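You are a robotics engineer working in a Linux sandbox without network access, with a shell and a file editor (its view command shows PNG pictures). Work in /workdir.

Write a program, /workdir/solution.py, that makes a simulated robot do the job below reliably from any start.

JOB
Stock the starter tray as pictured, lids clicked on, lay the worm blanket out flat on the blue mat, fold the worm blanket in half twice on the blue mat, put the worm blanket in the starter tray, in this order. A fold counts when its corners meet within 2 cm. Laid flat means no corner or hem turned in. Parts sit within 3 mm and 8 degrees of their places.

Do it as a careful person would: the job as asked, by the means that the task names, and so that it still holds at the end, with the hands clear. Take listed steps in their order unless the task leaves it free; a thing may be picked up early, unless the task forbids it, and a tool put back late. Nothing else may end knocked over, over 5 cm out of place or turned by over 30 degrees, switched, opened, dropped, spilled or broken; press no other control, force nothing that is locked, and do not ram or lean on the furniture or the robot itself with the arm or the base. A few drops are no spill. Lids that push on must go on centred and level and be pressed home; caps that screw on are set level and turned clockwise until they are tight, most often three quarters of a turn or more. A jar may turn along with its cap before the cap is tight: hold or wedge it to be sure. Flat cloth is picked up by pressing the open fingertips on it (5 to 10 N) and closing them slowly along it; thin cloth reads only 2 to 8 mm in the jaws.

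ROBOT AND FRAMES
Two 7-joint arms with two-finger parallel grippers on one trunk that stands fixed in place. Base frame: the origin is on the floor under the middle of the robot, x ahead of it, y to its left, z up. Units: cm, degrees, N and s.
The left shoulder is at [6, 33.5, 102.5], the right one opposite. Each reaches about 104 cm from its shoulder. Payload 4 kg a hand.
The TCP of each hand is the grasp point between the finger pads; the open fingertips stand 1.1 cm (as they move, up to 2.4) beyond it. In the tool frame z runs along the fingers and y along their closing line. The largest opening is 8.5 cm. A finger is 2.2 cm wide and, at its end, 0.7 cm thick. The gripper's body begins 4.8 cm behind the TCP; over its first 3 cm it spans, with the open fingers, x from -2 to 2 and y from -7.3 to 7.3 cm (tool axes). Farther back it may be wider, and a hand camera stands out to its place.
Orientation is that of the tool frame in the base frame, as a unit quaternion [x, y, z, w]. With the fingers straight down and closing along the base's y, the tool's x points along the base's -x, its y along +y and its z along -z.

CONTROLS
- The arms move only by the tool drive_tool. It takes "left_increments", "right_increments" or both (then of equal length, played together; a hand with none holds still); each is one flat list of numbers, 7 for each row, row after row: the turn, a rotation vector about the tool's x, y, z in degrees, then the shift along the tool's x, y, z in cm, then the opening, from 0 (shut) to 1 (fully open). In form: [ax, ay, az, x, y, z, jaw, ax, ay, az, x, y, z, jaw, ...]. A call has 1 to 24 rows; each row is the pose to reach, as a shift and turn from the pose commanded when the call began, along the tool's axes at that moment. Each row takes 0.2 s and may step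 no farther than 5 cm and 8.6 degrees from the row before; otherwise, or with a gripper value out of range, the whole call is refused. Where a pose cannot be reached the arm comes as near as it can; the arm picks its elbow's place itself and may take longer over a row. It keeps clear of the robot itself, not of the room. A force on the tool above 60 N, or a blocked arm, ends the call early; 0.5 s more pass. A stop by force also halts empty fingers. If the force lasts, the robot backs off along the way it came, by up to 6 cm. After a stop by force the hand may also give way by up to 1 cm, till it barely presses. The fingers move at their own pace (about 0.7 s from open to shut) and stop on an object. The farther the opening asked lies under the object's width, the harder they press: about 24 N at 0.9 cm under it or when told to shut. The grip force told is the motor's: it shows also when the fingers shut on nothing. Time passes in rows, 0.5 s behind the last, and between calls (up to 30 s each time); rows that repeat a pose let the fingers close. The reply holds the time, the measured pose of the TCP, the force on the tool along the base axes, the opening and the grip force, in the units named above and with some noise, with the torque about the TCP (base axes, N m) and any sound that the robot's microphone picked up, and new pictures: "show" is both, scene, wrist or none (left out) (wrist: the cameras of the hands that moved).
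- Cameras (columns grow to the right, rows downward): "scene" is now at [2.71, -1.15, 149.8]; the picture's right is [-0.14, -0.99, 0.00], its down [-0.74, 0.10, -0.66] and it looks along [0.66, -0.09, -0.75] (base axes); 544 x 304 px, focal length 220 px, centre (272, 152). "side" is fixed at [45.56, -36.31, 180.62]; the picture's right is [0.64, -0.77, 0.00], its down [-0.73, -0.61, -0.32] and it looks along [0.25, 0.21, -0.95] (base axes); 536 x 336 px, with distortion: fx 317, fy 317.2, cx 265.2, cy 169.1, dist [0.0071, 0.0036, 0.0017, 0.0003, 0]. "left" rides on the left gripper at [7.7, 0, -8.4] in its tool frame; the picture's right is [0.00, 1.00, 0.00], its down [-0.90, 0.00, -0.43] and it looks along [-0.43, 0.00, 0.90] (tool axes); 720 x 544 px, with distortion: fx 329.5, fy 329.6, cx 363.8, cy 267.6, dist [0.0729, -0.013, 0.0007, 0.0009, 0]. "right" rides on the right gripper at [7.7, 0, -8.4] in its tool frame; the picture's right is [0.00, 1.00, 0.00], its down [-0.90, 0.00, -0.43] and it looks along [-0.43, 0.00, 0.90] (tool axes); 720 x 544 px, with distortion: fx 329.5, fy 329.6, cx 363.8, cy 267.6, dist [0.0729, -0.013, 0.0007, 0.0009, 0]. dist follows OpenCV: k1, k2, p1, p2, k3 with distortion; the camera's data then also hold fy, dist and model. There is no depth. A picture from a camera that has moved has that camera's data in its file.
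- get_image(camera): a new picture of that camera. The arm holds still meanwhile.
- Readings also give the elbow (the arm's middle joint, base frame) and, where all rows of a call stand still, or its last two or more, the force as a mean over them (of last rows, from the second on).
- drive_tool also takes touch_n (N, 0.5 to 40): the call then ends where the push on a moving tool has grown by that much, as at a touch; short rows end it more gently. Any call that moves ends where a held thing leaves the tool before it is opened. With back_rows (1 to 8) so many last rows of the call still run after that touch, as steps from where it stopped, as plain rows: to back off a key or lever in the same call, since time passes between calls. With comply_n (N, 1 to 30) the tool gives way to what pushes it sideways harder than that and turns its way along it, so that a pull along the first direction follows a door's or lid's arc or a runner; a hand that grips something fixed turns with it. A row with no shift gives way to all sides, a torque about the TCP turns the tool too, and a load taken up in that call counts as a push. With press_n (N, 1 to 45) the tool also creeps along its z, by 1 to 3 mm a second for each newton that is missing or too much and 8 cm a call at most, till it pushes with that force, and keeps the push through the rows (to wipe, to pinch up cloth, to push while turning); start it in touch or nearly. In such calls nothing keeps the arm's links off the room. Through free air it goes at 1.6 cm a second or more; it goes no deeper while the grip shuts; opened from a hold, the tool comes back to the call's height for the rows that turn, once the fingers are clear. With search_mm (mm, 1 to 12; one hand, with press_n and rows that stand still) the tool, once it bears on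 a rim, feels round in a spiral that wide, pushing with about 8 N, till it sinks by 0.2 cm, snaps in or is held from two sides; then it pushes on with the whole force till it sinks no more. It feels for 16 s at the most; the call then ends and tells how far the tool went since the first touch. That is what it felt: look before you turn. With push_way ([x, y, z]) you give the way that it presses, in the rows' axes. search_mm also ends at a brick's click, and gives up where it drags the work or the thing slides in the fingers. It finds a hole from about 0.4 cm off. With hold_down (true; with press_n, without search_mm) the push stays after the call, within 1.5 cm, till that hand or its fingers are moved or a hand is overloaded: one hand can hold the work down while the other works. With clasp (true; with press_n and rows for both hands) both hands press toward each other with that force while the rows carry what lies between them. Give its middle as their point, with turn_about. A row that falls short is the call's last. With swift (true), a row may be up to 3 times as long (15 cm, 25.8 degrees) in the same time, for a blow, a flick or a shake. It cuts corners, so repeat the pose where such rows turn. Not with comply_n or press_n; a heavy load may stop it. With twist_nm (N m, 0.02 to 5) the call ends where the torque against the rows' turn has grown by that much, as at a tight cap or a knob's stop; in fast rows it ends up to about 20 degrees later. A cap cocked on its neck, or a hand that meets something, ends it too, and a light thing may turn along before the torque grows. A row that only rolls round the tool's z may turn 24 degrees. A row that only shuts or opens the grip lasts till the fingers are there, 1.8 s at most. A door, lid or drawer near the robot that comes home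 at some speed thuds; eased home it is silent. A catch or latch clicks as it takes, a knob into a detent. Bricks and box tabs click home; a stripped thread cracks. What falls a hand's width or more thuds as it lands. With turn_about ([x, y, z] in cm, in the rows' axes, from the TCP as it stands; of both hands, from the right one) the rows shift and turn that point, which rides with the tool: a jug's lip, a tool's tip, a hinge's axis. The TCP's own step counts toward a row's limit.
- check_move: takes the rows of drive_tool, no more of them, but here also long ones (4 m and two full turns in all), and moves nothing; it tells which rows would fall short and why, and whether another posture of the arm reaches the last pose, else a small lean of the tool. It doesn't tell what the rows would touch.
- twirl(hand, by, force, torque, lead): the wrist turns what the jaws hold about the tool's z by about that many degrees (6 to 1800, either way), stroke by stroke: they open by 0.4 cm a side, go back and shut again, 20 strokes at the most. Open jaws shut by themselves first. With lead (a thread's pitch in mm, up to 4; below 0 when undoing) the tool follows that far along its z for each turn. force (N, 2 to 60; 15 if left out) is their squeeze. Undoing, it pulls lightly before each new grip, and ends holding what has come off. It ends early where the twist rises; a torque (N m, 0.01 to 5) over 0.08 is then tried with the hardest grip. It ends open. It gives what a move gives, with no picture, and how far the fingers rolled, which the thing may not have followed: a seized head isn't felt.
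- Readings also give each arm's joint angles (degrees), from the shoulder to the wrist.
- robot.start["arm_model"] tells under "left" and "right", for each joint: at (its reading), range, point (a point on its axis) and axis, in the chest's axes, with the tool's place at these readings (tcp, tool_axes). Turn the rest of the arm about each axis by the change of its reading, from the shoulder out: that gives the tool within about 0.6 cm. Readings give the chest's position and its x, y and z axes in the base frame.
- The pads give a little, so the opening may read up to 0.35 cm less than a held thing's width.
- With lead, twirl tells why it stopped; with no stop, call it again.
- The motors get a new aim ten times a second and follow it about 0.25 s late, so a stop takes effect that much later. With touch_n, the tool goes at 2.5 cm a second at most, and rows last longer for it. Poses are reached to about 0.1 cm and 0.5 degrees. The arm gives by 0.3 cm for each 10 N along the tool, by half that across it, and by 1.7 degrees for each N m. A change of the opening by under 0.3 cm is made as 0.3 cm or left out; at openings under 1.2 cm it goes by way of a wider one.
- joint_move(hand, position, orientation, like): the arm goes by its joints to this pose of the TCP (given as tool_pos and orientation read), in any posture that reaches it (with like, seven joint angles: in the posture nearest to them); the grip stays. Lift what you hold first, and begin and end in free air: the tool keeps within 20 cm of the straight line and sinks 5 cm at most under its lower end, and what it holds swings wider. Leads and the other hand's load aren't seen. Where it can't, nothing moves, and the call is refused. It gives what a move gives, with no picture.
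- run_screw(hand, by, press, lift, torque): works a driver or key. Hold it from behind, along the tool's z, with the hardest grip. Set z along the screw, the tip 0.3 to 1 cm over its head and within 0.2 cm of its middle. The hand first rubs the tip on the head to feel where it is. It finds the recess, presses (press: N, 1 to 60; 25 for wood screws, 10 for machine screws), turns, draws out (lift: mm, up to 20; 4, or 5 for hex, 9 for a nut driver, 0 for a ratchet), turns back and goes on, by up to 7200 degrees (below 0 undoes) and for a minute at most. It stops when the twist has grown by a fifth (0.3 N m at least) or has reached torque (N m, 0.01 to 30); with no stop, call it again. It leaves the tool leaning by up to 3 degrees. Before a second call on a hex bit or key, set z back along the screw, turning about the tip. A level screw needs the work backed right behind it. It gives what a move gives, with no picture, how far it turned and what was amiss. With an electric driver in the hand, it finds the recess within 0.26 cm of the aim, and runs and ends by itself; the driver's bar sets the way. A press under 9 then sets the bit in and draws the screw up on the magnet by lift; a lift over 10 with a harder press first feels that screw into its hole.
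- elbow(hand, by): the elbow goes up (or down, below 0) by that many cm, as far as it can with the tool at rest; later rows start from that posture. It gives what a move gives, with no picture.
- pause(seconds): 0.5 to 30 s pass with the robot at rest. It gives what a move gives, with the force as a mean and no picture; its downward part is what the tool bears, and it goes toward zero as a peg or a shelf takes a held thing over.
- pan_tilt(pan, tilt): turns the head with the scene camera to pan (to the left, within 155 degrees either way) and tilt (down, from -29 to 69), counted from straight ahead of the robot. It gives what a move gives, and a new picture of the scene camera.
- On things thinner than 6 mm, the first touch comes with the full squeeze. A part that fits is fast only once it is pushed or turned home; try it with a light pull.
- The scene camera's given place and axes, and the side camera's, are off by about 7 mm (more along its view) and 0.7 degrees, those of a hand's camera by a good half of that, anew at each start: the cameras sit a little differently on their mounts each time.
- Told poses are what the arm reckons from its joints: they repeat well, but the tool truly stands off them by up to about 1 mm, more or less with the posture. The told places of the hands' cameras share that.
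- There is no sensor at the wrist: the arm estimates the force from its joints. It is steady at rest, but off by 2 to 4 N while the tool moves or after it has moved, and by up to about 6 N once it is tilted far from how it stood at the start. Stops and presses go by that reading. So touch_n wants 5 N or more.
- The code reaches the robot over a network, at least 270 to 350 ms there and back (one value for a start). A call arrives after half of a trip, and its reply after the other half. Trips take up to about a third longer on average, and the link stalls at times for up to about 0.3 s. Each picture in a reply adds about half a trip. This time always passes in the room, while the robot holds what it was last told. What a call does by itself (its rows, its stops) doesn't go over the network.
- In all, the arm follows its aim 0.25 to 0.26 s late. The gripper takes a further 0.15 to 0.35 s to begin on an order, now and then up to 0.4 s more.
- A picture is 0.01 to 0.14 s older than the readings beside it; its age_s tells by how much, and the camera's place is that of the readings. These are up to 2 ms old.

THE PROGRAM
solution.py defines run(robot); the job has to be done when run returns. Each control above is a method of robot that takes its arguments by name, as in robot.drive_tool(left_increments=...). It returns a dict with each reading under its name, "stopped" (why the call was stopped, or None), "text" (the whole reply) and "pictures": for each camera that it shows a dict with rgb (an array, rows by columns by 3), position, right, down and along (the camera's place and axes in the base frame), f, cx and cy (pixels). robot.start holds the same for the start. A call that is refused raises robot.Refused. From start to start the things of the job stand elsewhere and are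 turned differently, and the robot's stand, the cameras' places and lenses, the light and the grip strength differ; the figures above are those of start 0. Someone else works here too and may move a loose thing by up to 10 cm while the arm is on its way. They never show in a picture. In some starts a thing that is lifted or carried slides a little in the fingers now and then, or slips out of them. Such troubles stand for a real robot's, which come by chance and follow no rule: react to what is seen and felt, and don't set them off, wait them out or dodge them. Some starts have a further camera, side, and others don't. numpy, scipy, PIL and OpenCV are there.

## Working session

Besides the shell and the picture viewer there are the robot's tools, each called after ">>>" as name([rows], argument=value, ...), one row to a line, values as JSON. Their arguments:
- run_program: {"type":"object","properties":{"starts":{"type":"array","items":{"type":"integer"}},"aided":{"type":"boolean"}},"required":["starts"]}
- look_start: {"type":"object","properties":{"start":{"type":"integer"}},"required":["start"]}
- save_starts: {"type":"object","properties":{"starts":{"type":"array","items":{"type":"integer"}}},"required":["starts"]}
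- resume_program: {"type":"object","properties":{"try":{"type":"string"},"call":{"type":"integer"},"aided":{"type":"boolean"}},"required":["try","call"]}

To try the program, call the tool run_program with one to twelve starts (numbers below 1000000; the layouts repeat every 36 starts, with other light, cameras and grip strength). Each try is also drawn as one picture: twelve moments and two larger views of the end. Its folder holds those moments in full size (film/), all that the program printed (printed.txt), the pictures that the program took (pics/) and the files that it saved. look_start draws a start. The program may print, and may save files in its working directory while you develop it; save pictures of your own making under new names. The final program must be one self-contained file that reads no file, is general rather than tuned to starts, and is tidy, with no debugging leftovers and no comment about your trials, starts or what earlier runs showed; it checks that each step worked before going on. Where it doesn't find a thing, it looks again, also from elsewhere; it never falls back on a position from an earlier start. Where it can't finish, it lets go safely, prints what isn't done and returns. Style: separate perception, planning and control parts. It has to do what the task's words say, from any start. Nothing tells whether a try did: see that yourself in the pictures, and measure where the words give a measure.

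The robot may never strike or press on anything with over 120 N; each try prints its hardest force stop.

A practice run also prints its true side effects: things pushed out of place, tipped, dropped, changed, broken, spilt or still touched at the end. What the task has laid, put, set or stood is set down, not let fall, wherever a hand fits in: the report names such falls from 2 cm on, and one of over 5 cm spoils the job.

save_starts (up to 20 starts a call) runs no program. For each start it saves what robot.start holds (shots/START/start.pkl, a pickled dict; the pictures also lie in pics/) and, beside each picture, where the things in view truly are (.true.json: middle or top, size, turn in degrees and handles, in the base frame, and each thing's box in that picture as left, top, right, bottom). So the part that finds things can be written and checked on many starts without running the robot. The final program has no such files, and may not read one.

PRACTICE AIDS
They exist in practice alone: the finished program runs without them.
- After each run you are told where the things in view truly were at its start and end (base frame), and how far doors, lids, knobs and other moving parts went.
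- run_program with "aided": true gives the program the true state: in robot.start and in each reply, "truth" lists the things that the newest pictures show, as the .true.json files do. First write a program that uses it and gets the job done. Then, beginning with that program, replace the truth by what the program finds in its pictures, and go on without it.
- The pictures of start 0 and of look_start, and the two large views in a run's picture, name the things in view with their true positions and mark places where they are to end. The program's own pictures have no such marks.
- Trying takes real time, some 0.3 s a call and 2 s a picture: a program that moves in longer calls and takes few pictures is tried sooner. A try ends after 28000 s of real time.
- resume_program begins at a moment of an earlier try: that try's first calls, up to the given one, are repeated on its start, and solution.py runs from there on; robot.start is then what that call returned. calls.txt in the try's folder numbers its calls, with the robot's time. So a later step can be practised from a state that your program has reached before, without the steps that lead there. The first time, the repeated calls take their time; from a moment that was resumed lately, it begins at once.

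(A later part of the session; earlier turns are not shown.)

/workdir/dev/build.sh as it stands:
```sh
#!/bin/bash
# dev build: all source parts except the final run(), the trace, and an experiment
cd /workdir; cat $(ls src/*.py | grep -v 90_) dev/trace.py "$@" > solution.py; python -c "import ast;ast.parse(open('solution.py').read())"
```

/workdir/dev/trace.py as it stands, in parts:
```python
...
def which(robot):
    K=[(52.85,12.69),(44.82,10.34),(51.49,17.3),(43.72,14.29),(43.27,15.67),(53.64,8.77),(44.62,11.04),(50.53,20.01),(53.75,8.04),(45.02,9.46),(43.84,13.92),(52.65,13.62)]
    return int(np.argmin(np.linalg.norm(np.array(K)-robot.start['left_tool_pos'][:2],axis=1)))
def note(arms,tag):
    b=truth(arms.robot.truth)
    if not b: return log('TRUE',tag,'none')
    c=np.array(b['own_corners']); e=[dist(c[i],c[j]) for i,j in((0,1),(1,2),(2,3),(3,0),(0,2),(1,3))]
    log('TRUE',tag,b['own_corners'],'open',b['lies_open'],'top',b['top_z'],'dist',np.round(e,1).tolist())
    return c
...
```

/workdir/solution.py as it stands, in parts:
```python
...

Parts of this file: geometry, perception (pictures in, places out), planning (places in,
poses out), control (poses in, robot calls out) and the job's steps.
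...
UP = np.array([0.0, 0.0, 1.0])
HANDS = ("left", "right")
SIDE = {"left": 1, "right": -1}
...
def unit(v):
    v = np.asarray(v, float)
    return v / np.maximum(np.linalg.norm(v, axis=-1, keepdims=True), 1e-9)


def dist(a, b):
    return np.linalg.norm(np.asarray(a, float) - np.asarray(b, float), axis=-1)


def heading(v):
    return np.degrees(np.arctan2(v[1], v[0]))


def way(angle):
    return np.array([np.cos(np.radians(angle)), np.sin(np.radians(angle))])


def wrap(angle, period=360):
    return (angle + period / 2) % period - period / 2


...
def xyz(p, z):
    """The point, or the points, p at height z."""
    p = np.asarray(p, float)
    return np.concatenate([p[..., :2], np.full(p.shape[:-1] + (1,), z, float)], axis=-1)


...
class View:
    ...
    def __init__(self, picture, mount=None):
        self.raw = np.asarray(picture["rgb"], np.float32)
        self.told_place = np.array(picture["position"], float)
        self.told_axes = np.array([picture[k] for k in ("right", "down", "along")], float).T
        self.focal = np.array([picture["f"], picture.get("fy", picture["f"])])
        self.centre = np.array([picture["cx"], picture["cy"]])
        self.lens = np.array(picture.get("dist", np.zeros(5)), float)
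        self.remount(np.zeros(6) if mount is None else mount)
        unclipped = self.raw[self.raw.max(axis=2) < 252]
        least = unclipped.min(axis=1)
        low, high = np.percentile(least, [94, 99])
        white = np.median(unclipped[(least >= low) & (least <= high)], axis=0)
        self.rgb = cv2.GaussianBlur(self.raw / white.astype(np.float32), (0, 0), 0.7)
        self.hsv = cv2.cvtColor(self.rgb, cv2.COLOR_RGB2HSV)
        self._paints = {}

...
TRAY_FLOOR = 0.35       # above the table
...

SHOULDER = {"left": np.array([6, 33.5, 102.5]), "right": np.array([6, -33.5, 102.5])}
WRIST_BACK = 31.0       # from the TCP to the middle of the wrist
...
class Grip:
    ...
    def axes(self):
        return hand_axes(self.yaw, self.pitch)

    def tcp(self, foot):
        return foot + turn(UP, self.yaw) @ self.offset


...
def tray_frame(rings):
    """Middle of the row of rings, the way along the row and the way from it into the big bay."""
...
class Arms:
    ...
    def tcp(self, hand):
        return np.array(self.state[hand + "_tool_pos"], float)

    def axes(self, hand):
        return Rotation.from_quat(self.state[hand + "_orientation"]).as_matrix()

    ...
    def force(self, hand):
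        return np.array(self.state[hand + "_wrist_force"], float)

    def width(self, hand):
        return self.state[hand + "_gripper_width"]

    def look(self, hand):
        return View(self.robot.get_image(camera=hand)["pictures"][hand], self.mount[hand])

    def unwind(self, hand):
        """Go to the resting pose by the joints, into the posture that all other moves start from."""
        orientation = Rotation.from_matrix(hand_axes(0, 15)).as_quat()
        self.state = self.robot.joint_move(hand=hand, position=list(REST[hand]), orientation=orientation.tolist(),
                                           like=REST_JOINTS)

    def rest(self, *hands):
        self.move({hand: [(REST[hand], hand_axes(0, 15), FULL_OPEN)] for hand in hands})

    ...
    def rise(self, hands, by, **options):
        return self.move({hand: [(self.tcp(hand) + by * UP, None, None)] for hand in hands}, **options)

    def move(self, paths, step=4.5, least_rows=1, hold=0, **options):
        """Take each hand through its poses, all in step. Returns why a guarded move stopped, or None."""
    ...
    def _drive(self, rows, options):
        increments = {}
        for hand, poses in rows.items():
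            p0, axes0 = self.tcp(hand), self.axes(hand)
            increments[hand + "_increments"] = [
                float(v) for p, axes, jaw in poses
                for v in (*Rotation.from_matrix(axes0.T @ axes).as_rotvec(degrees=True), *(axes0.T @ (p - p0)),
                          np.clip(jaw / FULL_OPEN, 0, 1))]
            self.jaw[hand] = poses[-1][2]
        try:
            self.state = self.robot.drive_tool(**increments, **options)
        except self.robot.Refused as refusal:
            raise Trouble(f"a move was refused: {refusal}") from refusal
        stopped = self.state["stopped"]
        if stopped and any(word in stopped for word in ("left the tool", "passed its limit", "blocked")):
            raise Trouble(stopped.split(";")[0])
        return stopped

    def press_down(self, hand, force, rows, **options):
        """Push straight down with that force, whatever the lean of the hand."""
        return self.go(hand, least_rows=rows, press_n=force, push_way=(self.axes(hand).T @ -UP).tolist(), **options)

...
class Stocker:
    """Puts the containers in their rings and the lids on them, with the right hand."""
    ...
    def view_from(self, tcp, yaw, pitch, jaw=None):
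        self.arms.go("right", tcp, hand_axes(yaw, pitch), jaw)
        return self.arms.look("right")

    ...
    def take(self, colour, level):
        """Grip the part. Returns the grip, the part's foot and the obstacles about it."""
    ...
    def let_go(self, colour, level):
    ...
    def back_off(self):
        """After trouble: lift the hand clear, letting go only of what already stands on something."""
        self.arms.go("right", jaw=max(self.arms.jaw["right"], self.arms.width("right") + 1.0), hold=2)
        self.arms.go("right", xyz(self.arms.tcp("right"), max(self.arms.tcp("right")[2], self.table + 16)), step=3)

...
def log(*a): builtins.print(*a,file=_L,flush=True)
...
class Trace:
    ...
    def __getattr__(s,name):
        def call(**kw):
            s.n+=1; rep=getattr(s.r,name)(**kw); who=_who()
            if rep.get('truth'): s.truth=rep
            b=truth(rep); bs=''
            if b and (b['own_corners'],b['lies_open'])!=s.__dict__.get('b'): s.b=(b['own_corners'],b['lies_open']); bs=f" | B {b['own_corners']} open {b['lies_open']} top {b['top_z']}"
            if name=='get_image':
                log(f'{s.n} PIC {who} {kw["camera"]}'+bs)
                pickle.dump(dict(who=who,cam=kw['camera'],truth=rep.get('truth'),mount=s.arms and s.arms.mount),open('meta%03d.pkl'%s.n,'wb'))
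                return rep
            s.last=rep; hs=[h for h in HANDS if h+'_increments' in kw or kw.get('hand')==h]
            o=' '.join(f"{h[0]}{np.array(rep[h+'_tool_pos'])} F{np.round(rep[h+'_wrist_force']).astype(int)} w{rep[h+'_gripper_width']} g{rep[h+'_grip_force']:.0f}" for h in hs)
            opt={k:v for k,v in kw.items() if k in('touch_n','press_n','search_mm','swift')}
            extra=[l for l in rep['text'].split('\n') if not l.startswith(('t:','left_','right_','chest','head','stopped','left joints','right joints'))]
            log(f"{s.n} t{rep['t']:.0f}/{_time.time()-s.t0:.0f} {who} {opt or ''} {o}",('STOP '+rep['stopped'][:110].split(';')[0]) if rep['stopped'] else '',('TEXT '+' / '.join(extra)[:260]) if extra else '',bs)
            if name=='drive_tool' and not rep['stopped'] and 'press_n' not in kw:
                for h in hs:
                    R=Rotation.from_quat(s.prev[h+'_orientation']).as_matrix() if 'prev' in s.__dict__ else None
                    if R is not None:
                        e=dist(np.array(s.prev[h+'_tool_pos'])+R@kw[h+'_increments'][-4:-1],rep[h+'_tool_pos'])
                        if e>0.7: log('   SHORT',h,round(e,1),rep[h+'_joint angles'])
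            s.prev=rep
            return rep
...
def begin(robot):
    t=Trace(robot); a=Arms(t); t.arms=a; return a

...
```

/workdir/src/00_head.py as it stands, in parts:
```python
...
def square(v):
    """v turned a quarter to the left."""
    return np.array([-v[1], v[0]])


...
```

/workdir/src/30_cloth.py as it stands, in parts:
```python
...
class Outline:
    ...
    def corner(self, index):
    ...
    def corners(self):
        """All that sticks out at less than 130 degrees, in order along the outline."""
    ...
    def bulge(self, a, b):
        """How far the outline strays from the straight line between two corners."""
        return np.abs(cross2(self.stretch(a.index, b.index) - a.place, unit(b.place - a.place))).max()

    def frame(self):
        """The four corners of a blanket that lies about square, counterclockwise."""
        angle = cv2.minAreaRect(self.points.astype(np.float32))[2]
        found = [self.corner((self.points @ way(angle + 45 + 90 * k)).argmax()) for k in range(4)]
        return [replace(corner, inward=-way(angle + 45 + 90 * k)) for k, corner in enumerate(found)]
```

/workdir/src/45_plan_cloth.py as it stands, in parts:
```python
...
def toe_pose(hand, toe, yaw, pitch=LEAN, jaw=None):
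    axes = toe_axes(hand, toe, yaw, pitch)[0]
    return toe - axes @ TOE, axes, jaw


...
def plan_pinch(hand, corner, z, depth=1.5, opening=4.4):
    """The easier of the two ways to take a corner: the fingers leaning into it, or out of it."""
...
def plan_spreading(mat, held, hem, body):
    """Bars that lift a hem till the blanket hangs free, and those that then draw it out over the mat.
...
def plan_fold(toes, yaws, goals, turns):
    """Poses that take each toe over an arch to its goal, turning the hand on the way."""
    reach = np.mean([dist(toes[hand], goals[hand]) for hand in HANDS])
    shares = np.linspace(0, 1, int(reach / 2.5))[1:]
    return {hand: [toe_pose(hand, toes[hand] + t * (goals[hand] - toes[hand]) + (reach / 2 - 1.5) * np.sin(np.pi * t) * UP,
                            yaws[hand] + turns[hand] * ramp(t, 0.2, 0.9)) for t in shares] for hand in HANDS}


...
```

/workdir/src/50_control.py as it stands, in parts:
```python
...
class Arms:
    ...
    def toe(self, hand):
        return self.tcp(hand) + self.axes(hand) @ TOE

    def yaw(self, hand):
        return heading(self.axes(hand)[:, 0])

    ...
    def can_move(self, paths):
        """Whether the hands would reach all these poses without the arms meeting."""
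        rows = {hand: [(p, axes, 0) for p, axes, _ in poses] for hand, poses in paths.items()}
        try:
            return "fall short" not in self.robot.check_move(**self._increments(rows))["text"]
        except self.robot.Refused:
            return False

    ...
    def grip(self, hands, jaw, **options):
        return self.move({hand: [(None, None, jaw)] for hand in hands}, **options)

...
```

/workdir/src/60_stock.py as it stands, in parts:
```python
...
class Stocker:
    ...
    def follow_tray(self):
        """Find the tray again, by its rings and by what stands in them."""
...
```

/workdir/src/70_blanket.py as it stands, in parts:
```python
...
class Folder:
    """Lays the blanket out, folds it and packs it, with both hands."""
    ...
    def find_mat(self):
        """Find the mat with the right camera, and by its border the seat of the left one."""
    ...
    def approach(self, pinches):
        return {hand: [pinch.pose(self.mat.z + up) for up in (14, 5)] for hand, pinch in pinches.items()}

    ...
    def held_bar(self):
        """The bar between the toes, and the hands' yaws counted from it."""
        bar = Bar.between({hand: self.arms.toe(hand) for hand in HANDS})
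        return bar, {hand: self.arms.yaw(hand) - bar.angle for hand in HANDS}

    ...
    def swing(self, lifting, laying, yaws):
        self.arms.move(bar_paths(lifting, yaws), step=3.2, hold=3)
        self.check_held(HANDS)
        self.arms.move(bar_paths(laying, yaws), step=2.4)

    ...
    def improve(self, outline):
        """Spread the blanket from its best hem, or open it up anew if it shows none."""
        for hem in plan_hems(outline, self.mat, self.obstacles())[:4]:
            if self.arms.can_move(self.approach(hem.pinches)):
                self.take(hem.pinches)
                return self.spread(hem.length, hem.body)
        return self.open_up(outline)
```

```bash
cd /workdir && cat > exp/c1.py <<'EOF'
def feat(o,tag=''):
    c=o.frame(); log('FEAT',tag,'cover %.2f'%o.cover,'sides',np.round([dist(c[i].place,c[(i+1)%4].place) for i in range(4)],1).tolist(),'flaw',[round(q.flaw,1) for q in c],'bulge',[round(o.bulge(c[i],c[(i+1)%4]),1) for i in range(4)],'at',[np.round(q.place,1).tolist() for q in c])
    s=sorted(dist(c[i].place,c[(i+1)%4].place) for i in range(4))
    return s
def named(o):
    c=o.frame(); m=np.mean([q.place for q in c],axis=0)
    return {(int(np.sign(q.place[0]-m[0])),int(np.sign(q.place[1]-m[1]))):q for q in c}
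class X(Folder):
    def survey(s,*a,**k):
        o=Folder.survey(s,*a,**k); note(s.arms,'survey'); return o
    def spread(s,hem,body):
        arms=s.arms; log('SPREAD',hem,body,s.rel)
        held,yaws=s.held_bar(); s.swing(*plan_spreading(s.mat,held,hem,body),yaws); note(arms,'drawn')
        bar=s.held_bar()[0]; s.last={h:arms.toe(h)[:2] for h in HANDS}
        if s.rel=='press':
            arms.press_down(HANDS,4,3); arms.press_down(HANDS,4,6,jaw=4.4,hold=1); arms.rise(HANDS,9,step=3)
        elif s.rel=='pull':
            out={h:xyz(unit(SIDE[h]*way(bar.angle)-body*square(way(bar.angle))),0) for h in HANDS}
            arms.grip(HANDS,1.4,hold=2); arms.move({h:[(arms.tcp(h)+3*out[h]-0.2*UP,None,None),(arms.tcp(h)+3*out[h]+9*UP,None,4.4)] for h in HANDS},step=1.0)
        else: s.let_go(HANDS)
        note(arms,'released')
    def smooth(s,corners,how,z=0):
        arms=s.arms; P={h:plan_pinch(h,c,s.mat.z) for h,c in corners.items()}; z=s.mat.z+z
        def at(h,deep,up,jaw=0):
            p=P[h]; mid=xyz(p.corner.place+deep*p.corner.inward,z+up); t=toe_pose(h,mid,p.yaw,15,jaw); return t
        if how=='brush':
            arms.move({h:[at(h,5.5,6),at(h,5.5,2.5),at(h,4.5,0.5)] for h in P},step=2.5); arms.move({h:[at(h,-2,0.5)] for h in P},step=1.2)
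        else:
            d={'pat':1.8,'spread':2.5,'wipe':2.6}[how]
            arms.move({h:[at(h,d,7),at(h,d,2.5),at(h,d,0.8)] for h in P},step=2.5); arms.press_down(P,4,4)
            if how=='spread': arms.press_down(P,4,6,jaw=4.0,hold=1)
            if how=='wipe':
                down=unit(sum(arms.axes(h).T@-UP for h in P))
                arms.move({h:[(arms.tcp(h)-xyz(2.0*P[h].corner.inward,0),None,None)] for h in P},step=0.4,press_n=3,push_way=down.tolist())
        arms.rise(P,8,step=2.5); note(arms,'after '+how)
    def fold(s,o,tops,bottoms,share,layers):
        arms=s.arms; C=named(o); z=s.mat.z
        P={h:plan_pinch(h,C[tops[h]],z,*((1.5,4.4) if layers==1 else (1.9,5.6))) for h in HANDS}
        log('FOLD',layers,share,{h:(round(p.yaw),round(p.strain)) for h,p in P.items()})
        arms.can_move(s.approach(P)); s.take(P); note(arms,'pinched')
        low={h:C[bottoms[h]] for h in HANDS}
        goals={h:xyz(low[h].place+0.8*low[h].inward,z+0.6+0.5*layers) for h in HANDS}
        for sh in (share,share/2,0):
            turns={h:sh*wrap(heading(low[h].inward)-heading(P[h].corner.inward)) for h in HANDS}
            path=plan_fold({h:arms.toe(h) for h in HANDS},{h:arms.yaw(h) for h in HANDS},goals,turns)
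            if arms.can_move({h:p[2::3]+p[-1:] for h,p in path.items()}): break
        arms.move(path,hold=1); note(arms,'over'); log('toes',{h:(arms.toe(h),round(arms.yaw(h))) for h in HANDS},'low',{h:low[h].place for h in HANDS})
        for h in HANDS: arms.look(h,True)
        arms.grip(HANDS,4.4,least_rows=3,hold=1); arms.rise(HANDS,6,step=2); note(arms,'released')
        for h in HANDS: arms.look(h,True)
        s.smooth(low,'brush',0.3*layers)
        for h in HANDS: arms.look(h,True)
        s.smooth(low,'pat',0.3*layers)
        arms.rest('right'); o=s.survey(); feat(o,'folded'); return o
    def pack(s,o):
        arms=s.arms; C=named(o); z=s.mat.z
        middle,along,inward=tray_frame(s.stocker.rings); centre=middle+17.3*inward
        s.take({'left':plan_pinch('left',C[-1,1],z,2.3,6.5),'right':plan_pinch('right',C[-1,-1],z,2.3,6.5)}); note(arms,'pinched')
        held,yaws=s.held_bar(); floor=s.stocker.table+TRAY_FLOOR
        bar=lambda ahead,up:Bar(xyz(centre+ahead*along,floor+up),heading(inward),held.span+0.3)
        lifting=[held,replace(held,middle=held.middle+[8,-2,11]),replace(held,middle=held.middle+[9,-6,18]),bar(8,18)]
        s.swing(lifting,[lifting[-1],bar(8,11),bar(-2,3),bar(-5,1.0)],yaws); note(arms,'in tray')
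        arms.grip(HANDS,4.0,least_rows=3,hold=1); arms.rise(HANDS,12,step=2.5); note(arms,'released')
        arms.rest('left'); s.stocker.view_from((70,-27,100),0,15,8.5); arms.rest('right'); note(arms,'END')
def main(robot):
    a=begin(robot); k=which(robot)
    for h in HANDS: a.unwind(h)
    st=Stocker(a)
    try: st.stock()
    except Trouble as e: log('GAVE UP',e)
    log('STOCKED',st.filled,a.mount,'table',st.table)
    f=X(a,st); f.rel=('plain','press','pull')[k%3]; f.find_mat(); log('MAT',f.mat,a.mount)
    for it in range(7):
        try:
            a.rest('right'); o=f.survey(); s=feat(o,'it%d'%it)
            if s[0]>SHORT-1.8 and s[2]>LONG-2.3 and o.cover>0.9 and it>0 and abs(named(o)[1,1].place[1]-named(o)[1,-1].place[1])>32: break
            f.improve(o)
        except Trouble as e: log('TROUBLE',e); f.back_off()
    else: return log('NOT FLAT')
    c=o.frame(); f.smooth({h:min(c,key=lambda q:dist(q.place,f.last[h])) for h in HANDS},('spread','wipe')[k%2])
    a.rest('right'); o=f.survey(); feat(o,'smoothed')
    share=(0,0.5,1)[k//4]
    o=f.fold(o,{'left':(1,-1),'right':(-1,-1)},{'left':(1,1),'right':(-1,1)},share,1)
    o=f.fold(o,{'left':(1,1),'right':(1,-1)},{'left':(-1,1),'right':(-1,-1)},share,2)
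    st.follow_tray(); f.pack(o)
EOF
cat > dev/mock.py <<'EOF'
# kinematic stand-in that draws a scripted blanket; only to catch slips in the code
import sys,os,pickle,numpy as np,cv2
from scipy.spatial.transform import Rotation as Rot
os.makedirs('/tmp/mock',exist_ok=True); os.chdir('/tmp/mock')
G={}; exec(compile(open('/workdir/solution.py').read(),'solution.py','exec'),G)
SH={'heap':[(60,0),(63,-3),(70,2),(74,10),(68,18),(61,14)],'strip':[(60,-13),(65,5),(60,27),(54,8)],'tri':[(56,-15),(75,0),(68,6),(74,14),(56,26)],
 'skew':[(55,-10),(81,-10),(80,26),(62,25),(55,15)],'flat':[(54.7,-9),(80.9,-9),(80.9,27.3),(54.7,27.3)],'f1':[(54.7,9),(80.9,9),(80.9,27.3),(54.7,27.3)],'f2':[(54.7,9),(68,9),(68,27.3),(54.7,27.3)]}
class R:
    class Refused(Exception): pass
    def __init__(s,seq):
        s.p={'left':np.array([52.85,12.69,100.75]),'right':np.array([44.,-31,104])}; s.R={h:Rot.from_quat([0,1,0,0]).as_matrix() for h in s.p}; s.j={h:8.5 for h in s.p}; s.t=0; s.seq=list(seq); s.cur=seq[0]; s.start=s.rep(); s.worst=0
    def rep(s):
        d=dict(t=s.t,stopped=None,text='t: 0')
        for h in s.p: d.update({h+'_tool_pos':np.round(s.p[h],2).tolist(),h+'_orientation':Rot.from_matrix(s.R[h]).as_quat().tolist(),h+'_wrist_force':[0,0,0],h+'_gripper_width':round(max(s.j[h],0.3),2),h+'_grip_force':0,h+'_joint angles':[0]*7})
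        return d
    def joint_move(s,hand,position,orientation,like=None): s.p[hand]=np.array(position,float); s.R[hand]=Rot.from_quat(orientation).as_matrix(); return s.rep()
    def check_move(s,**k): return dict(text='every row is in reach')
    def pause(s,seconds): return s.rep()
    def drive_tool(s,**k):
        for h in s.p:
            if h+'_increments' in k:
                a=np.array(k[h+'_increments']).reshape(-1,7); assert 1<=len(a)<=24; b=np.vstack([np.zeros(7),a])
                assert np.linalg.norm(np.diff(b[:,3:6],axis=0),axis=1).max()<=5.0
                r=Rot.from_rotvec(b[:,:3],degrees=True); assert np.degrees((r[:-1].inv()*r[1:]).magnitude()).max()<=8.6
                for row in a:
                    w=np.linalg.norm(s.p[h]+s.R[h]@row[3:6]-31*(s.R[h]@Rot.from_rotvec(row[:3],degrees=True).as_matrix())[:,2]-G['SHOULDER'][h])
                    if w>71.5: G['log']('   FAR',h,round(w,1),s.p[h]+s.R[h]@row[3:6])
                s.p[h]=s.p[h]+s.R[h]@a[-1,3:6]; s.R[h]=s.R[h]@r[-1].as_matrix(); s.j[h]=a[-1,6]*8.5
        s.t+=len(a)*0.2+1; return s.rep()
    def get_image(s,camera):
        h=camera; R=s.R[h]; d=dict(position=s.p[h]+R@[7.7,0,-8.4],right=R@[0,1,0],down=R@[-.9028,0,-.43],along=R@[-.43,0,.9028],f=329.5,cx=363.8,cy=267.6)
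        f=sys._getframe()
        while f and f.f_code.co_name not in('survey',): f=f.f_back
        if f and s.seq: s.cur=s.seq.pop(0)
        u,v=np.meshgrid(np.arange(720),np.arange(544)); ray=d['along']+((u-363.8)/329.5)[...,None]*d['right']+((v-267.6)/329.5)[...,None]*d['down']
        P=d['position']+ray*((74.2-d['position'][2])/np.minimum(ray[...,2],-.01))[...,None]
        T=np.full((1200,1400,3),200,np.uint8); g=lambda q:np.round((np.array(q,float)[:,::-1]-[-60,10])*10).astype(np.int32)
        cv2.fillPoly(T,[g([(53.5,-12),(89.5,-12),(89.5,31),(53.5,31)])],(50,90,160)); cv2.fillPoly(T,[g(SH[s.cur])],(170,125,80))
        d['rgb']=cv2.remap(T,((P[...,1]+60)*10).astype(np.float32),((P[...,0]-10)*10).astype(np.float32),1); r=s.rep(); r['pictures']={h:d}; return r
def stock(s): s.rings={c:np.array([x,-42.8,74.35]) for c,x in zip(G['KIT'],(85.7,80.6,75.5,70.4))}; s.filled={c:2 for c in s.rings}
G['Stocker'].stock=stock; G['Stocker'].follow_tray=lambda s:None
G['run'](R(sys.argv[1].split(',')))
EOF
dev/build.sh exp/c1.py && time python dev/mock.py heap,strip,tri,skew,flat,flat,f1,f2; grep -v "^[0-9]* PIC" /tmp/mock/log.txt | sed -e 's/F\[0 0 0\]//g' -e 's/ g0//g' | grep -v "TRUE" | cut -c1-190 | tail -110
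```

```text
21 t25/1 take:1235<take_diagonal<open_up {'press_n': 6} l[67.74 16.36 76.99]  w0.3   
22 t26/1 take:1236<take_diagonal<open_up  l[67.74 16.36 77.49]  w0.3   
23 t30/1 draw_strip:1277<take_diagonal<open_up  l[ 59.55 -13.47 120.74]  w0.3   
24 t36/1 draw_strip:1279<take_diagonal<open_up  l[59.99 28.01 78.34]  w0.3   
25 t38/1 survey:1208<survey<take_diagonal  r[ 58.   -7.  100.2]  w8.5   
27 t42/2 take:1224<take_diagonal<open_up  r[ 60.05 -11.08  81.39]  w5.5   
29 t43/2 take:1233<take_diagonal<open_up  r[ 59.96 -11.03  76.88]  w5.5   
30 t45/2 take:1234<take_diagonal<open_up {'press_n': 6} r[ 59.96 -11.03  76.88]  w5.5   
31 t47/2 take:1235<take_diagonal<open_up {'press_n': 6} r[ 59.96 -11.03  76.88]  w0.3   
32 t49/2 take:1236<take_diagonal<open_up  r[ 59.96 -11.03  77.38]  w0.3   
33 t53/2 swing:1316<open_up<improve  l[ 75.85  28.17 103.81]  w0.3 r[ 75.86 -12.27 103.79]  w0.3   
34 t58/2 swing:1318<open_up<improve  l[56.01 25.55 78.33]  w0.3 r[ 55.99 -13.56  78.33]  w0.3   
35 t60/2 let_go:1244<open_up<improve  l[56.01 25.55 78.33]  w4.4   
36 t61/2 let_go:1245<open_up<improve  l[56.01 25.55 87.33]  w4.4   
37 t65/2 survey:1208<survey<open_up  l[ 63.  11. 109.]  w8.5   
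39 t67/2 take:1224<open_up<improve  l[73.16  0.04 81.58]  w4.4   
41 t69/2 take:1233<open_up<improve  l[73.31  0.05 77.08]  w4.4   
42 t71/2 take:1234<open_up<improve {'press_n': 6} l[73.31  0.05 77.08]  w4.4   
43 t73/2 take:1235<open_up<improve {'press_n': 6} l[73.31  0.05 77.08]  w0.3   
44 t74/2 take:1236<open_up<improve  l[73.31  0.05 77.58]  w0.3   
SPREAD 26.2 1 plain
45 t78/2 swing:1316<spread<open_up  l[ 78.08   8.18 109.62]  w0.3 r[ 56.31   3.17 109.62]  w0.3   
46 t82/2 swing:1316<spread<open_up  l[ 78.91  29.92 115.1 ]  w0.3 r[ 55.84  29.06 115.04]  w0.3   
47 t86/2 swing:1318<spread<open_up  l[79.42 12.19 95.48]  w0.3 r[56.43 12.46 95.48]  w0.3   
48 t90/2 swing:1318<spread<open_up  l[79.15 -8.92 77.33]  w0.3 r[56.44 -8.88 77.33]  w0.3   
49 t92/2 let_go:1244<spread<open_up  l[79.15 -8.92 77.33]  w4.4 r[56.44 -8.88 77.33]  w4.4   
50 t93/2 let_go:1245<spread<open_up  l[79.15 -8.92 86.33]  w4.4 r[56.44 -8.88 86.33]  w4.4   
51 t96/2 rest:870<main<run  r[ 52. -22. 104.]  w8.5   
52 t98/2 survey:1208<survey<main  l[ 63.  11. 109.]  w8.5   
FEAT it1 cover 0.89 sides [17.8, 35.3, 25.6, 35.6] flaw [np.float64(0.3), np.float64(2.6), np.float64(0.3), np.float64(0.4)] bulge [np.float64(0.0), np.float64(4.9), np.float64(0.1), np.floa
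54 CHECK can_move:905<improve<main every row is in reach
   FAR left 71.7 [79.4 -8.4 90.6]
55 t101/3 take:1224<improve<main  l[79.4 -8.4 81.6]  w4.4 r[56.23 -8.85 81.58]  w4.4   
58 t103/3 take:1233<improve<main  l[79.52 -8.56 77.1 ]  w4.4 r[56.13 -8.86 77.08]  w4.4   
59 t104/3 take:1234<improve<main {'press_n': 6} l[79.52 -8.56 77.1 ]  w4.4 r[56.13 -8.86 77.08]  w4.4   
60 t106/3 take:1235<improve<main {'press_n': 6} l[79.52 -8.56 77.1 ]  w0.3 r[56.13 -8.86 77.08]  w0.3   
61 t108/3 take:1236<improve<main  l[79.52 -8.56 77.6 ]  w0.3 r[56.13 -8.86 77.58]  w0.3   
SPREAD 26.2 1 plain
62 t112/3 swing:1316<spread<improve  l[ 79.49   7.   112.32]  w0.3 r[ 55.81   6.71 112.38]  w0.3   
63 t115/3 swing:1316<spread<improve  l[ 79.53  30.04 115.07]  w0.3 r[ 55.1   29.15 115.04]  w0.3   
64 t119/3 swing:1318<spread<improve  l[80.05 12.25 95.49]  w0.3 r[55.75 12.45 95.49]  w0.3   
65 t123/3 swing:1318<spread<improve  l[79.81 -8.89 77.33]  w0.3 r[55.76 -8.91 77.33]  w0.3   
66 t125/3 let_go:1244<spread<improve  l[79.81 -8.89 77.33]  w4.4 r[55.76 -8.91 77.33]  w4.4   
67 t126/3 let_go:1245<spread<improve  l[79.81 -8.89 86.33]  w4.4 r[55.76 -8.91 86.33]  w4.4   
68 t129/3 rest:870<main<run  r[ 52. -22. 104.]  w8.5   
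69 t131/3 survey:1208<survey<main  l[ 63.  11. 109.]  w8.5   
FEAT it2 cover 0.98 sides [25.8, 35.9, 25.8, 35.9] flaw [np.float64(0.3), np.float64(0.3), np.float64(0.3), np.float64(0.3)] bulge [np.float64(0.1), np.float64(0.1), np.float64(0.1), np.floa
71 t136/3 smooth:1423<main<run  l[78.88 -6.94 77.63]  w0.3 r[57.03 -6.77 77.6 ]  w0.3   
72 t137/3 smooth:1423<main<run {'press_n': 4} l[78.88 -6.94 77.63]  w0.3 r[57.03 -6.77 77.6 ]  w0.3   
73 t140/3 smooth:1424<main<run {'press_n': 4} l[78.88 -6.94 77.63]  w4.0 r[57.03 -6.77 77.6 ]  w4.0   
74 t142/3 smooth:1428<main<run  l[78.88 -6.94 85.63]  w4.0 r[57.03 -6.77 85.6 ]  w4.0   
75 t144/3 rest:870<main<run  r[ 52. -22. 104.]  w8.5   
76 t146/3 survey:1208<survey<main  l[ 63.  11. 109.]  w8.5   
FEAT smoothed cover 0.98 sides [25.8, 35.9, 25.8, 35.9] flaw [np.float64(0.3), np.float64(0.3), np.float64(0.3), np.float64(0.3)] bulge [np.float64(0.1), np.float64(0.1), np.float64(0.1), np
FOLD 1 0 {'left': (-44, 8), 'right': (45, 0)}
78 CHECK can_move:905<fold<main every row is in reach
   FAR left 71.7 [79.35 -7.41 90.6 ]
79 t149/3 take:1224<fold<main  l[79.35 -7.41 81.6 ]  w4.4 r[55.94 -7.85 81.58]  w4.4   
82 t151/4 take:1233<fold<main  l[79.47 -7.57 77.1 ]  w4.4 r[55.83 -7.87 77.08]  w4.4   
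83 t153/4 take:1234<fold<main {'press_n': 6} l[79.47 -7.57 77.1 ]  w4.4 r[55.83 -7.87 77.08]  w4.4   
84 t155/4 take:1235<fold<main {'press_n': 6} l[79.47 -7.57 77.1 ]  w0.3 r[55.83 -7.87 77.08]  w0.3   
85 t156/4 take:1236<fold<main  l[79.47 -7.57 77.6 ]  w0.3 r[55.83 -7.87 77.58]  w0.3   
86 CHECK can_move:905<fold<main every row is in reach
87 t161/4 fold:1440<main<run  l[80.29 26.38 77.93]  w0.3 r[55.58 26.65 77.93]  w0.3   
toes {'left': (array([80.14, 26.53, 75.3 ]), -44), 'right': (array([55.43, 26.5 , 75.3 ]), 45)} low {'left': array([80.71, 27.09]), 'right': array([54.87, 27.07])}
90 t162/4 fold:1442<main<run  l[80.29 26.38 77.93]  w4.4 r[55.58 26.65 77.93]  w4.4   
91 t164/4 fold:1442<main<run  l[80.29 26.38 83.93]  w4.4 r[55.58 26.65 83.93]  w4.4   
94 t168/4 smooth:1420<fold<main  l[77.84 24.22 77.61]  w0.3 r[58.07 23.78 77.64]  w0.3   
95 t170/4 smooth:1420<fold<main  l[82.32 28.68 77.62]  w0.3 r[53.47 28.42 77.64]  w0.3   
96 t172/4 smooth:1428<fold<main  l[82.32 28.68 85.62]  w0.3 r[53.47 28.42 85.64]  w0.3   
99 t174/4 smooth:1423<fold<main  l[79.74 26.13 77.91]  w0.3 r[56.14 25.78 77.94]  w0.3   
100 t176/4 smooth:1423<fold<main {'press_n': 4} l[79.74 26.13 77.91]  w0.3 r[56.14 25.78 77.94]  w0.3   
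101 t178/4 smooth:1428<fold<main  l[79.74 26.13 85.91]  w0.3 r[56.14 25.78 85.94]  w0.3   
102 t181/4 rest:870<fold<main  r[ 52. -22. 104.]  w8.5   
103 t184/4 survey:1208<survey<fold  l[ 63.  11. 109.]  w8.5   
FEAT folded cover 0.49 sides [18.0, 25.8, 18.0, 25.8] flaw [np.float64(0.3), np.float64(0.3), np.float64(0.3), np.float64(0.3)] bulge [np.float64(0.1), np.float64(0.0), np.float64(0.1), np.f
FOLD 2 0 {'left': (45, 0), 'right': (-12, 43)}
105 CHECK can_move:905<fold<main every row is in reach
106 t187/5 take:1224<fold<main  l[79.38 25.71 81.36]  w5.6 r[78.4  10.86 81.29]  w5.6   
109 t189/5 take:1233<fold<main  l[79.5  25.91 76.87]  w5.6 r[78.51 10.84 76.79]  w5.6   
110 t191/5 take:1234<fold<main {'press_n': 6} l[79.5  25.91 76.87]  w5.6 r[78.51 10.84 76.79]  w5.6   
111 t193/5 take:1235<fold<main {'press_n': 6} l[79.5  25.91 76.87]  w0.3 r[78.51 10.84 76.79]  w0.3   
112 t194/5 take:1236<fold<main  l[79.5  25.91 77.37]  w0.3 r[78.51 10.84 77.29]  w0.3   
113 CHECK can_move:905<fold<main every row is in reach
114 t198/5 fold:1440<main<run  l[55.61 26.69 78.43]  w0.3 r[55.69  9.61 78.43]  w0.3   
toes {'left': (array([55.46, 26.54, 75.8 ]), 45), 'right': (array([55.48,  9.65, 75.8 ]), -12)} low {'left': array([54.9, 27.1]), 'right': array([54.92,  9.08])}
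117 t200/5 fold:1442<main<run  l[55.61 26.69 78.43]  w4.4 r[55.69  9.61 78.43]  w4.4   
118 t201/5 fold:1442<main<run  l[55.61 26.69 84.43]  w4.4 r[55.69  9.61 84.43]  w4.4   
121 t206/5 smooth:1420<fold<main  l[58.39 23.6  77.9 ]  w0.3 r[58.42 12.57 77.9 ]  w0.3   
122 t208/5 smooth:1420<fold<main  l[53.79 28.2  77.9 ]  w0.3 r[53.82  7.98 77.91]  w0.3   
123 t210/5 smooth:1428<fold<main  l[53.79 28.2  85.9 ]  w0.3 r[53.82  7.98 85.91]  w0.3   
126 t212/6 smooth:1423<fold<main  l[56.48 25.51 78.21]  w0.3 r[56.5  10.66 78.2 ]  w0.3   
127 t213/6 smooth:1423<fold<main {'press_n': 4} l[56.48 25.51 78.21]  w0.3 r[56.5  10.66 78.2 ]  w0.3   
128 t215/6 smooth:1428<fold<main  l[56.48 25.51 86.21]  w0.3 r[56.5  10.66 86.2 ]  w0.3   
129 t218/6 rest:870<fold<main  r[ 52. -22. 104.]  w8.5   
130 t220/6 survey:1208<survey<fold  l[ 63.  11. 109.]  w8.5   
FEAT folded cover 0.25 sides [13.0, 18.1, 13.0, 18.0] flaw [np.float64(0.3), np.float64(0.3), np.float64(0.3), np.float64(0.3)] bulge [np.float64(0.1), np.float64(0.1), np.float64(0.1), np.f
132 t223/6 take:1224<pack<main  l[56.6  25.47 81.16]  w6.5 r[56.62 10.72 81.16]  w6.5   
135 t225/6 take:1233<pack<main  l[56.54 25.54 76.66]  w6.5 r[56.54 10.79 76.66]  w6.5   
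136 t227/6 take:1234<pack<main {'press_n': 6} l[56.54 25.54 76.66]  w6.5 r[56.54 10.79 76.66]  w6.5   
137 t229/6 take:1235<pack<main {'press_n': 6} l[56.54 25.54 76.66]  w0.3 r[56.54 10.79 76.66]  w0.3   
138 t230/6 take:1236<pack<main  l[56.54 25.54 77.16]  w0.3 r[56.54 10.79 77.16]  w0.3   
139 t234/6 swing:1316<pack<main  l[72.42  7.04 95.1 ]  w0.3 r[72.43 -7.81 95.1 ]  w0.3   
140 t238/6 swing:1316<pack<main  l[ 85.04 -17.08  94.67]  w0.3 r[ 85.75 -33.42  94.96]  w0.3   
141 t241/6 swing:1318<pack<main  l[ 72.94 -17.72  77.99]  w0.3 r[ 73.2  -33.02  77.98]  w0.3   
142 t243/6 pack:1456<main<run  l[ 72.94 -17.72  77.99]  w4.0 r[ 73.2  -33.02  77.98]  w4.0   
143 t245/6 pack:1456<main<run  l[ 72.94 -17.72  89.99]  w4.0 r[ 73.2  -33.02  89.98]  w4.0   
144 t248/6 rest:870<pack<main  l[ 52.  32. 104.]  w8.5   
145 t251/6 pack:1457<main<run  r[ 70. -27. 100.]  w8.5   
147 t253/6 rest:870<pack<main  r[ 52. -22. 104.]  w8.5   
real	0m6.986s
user	0m6.130s
sys	0m1.052s
```

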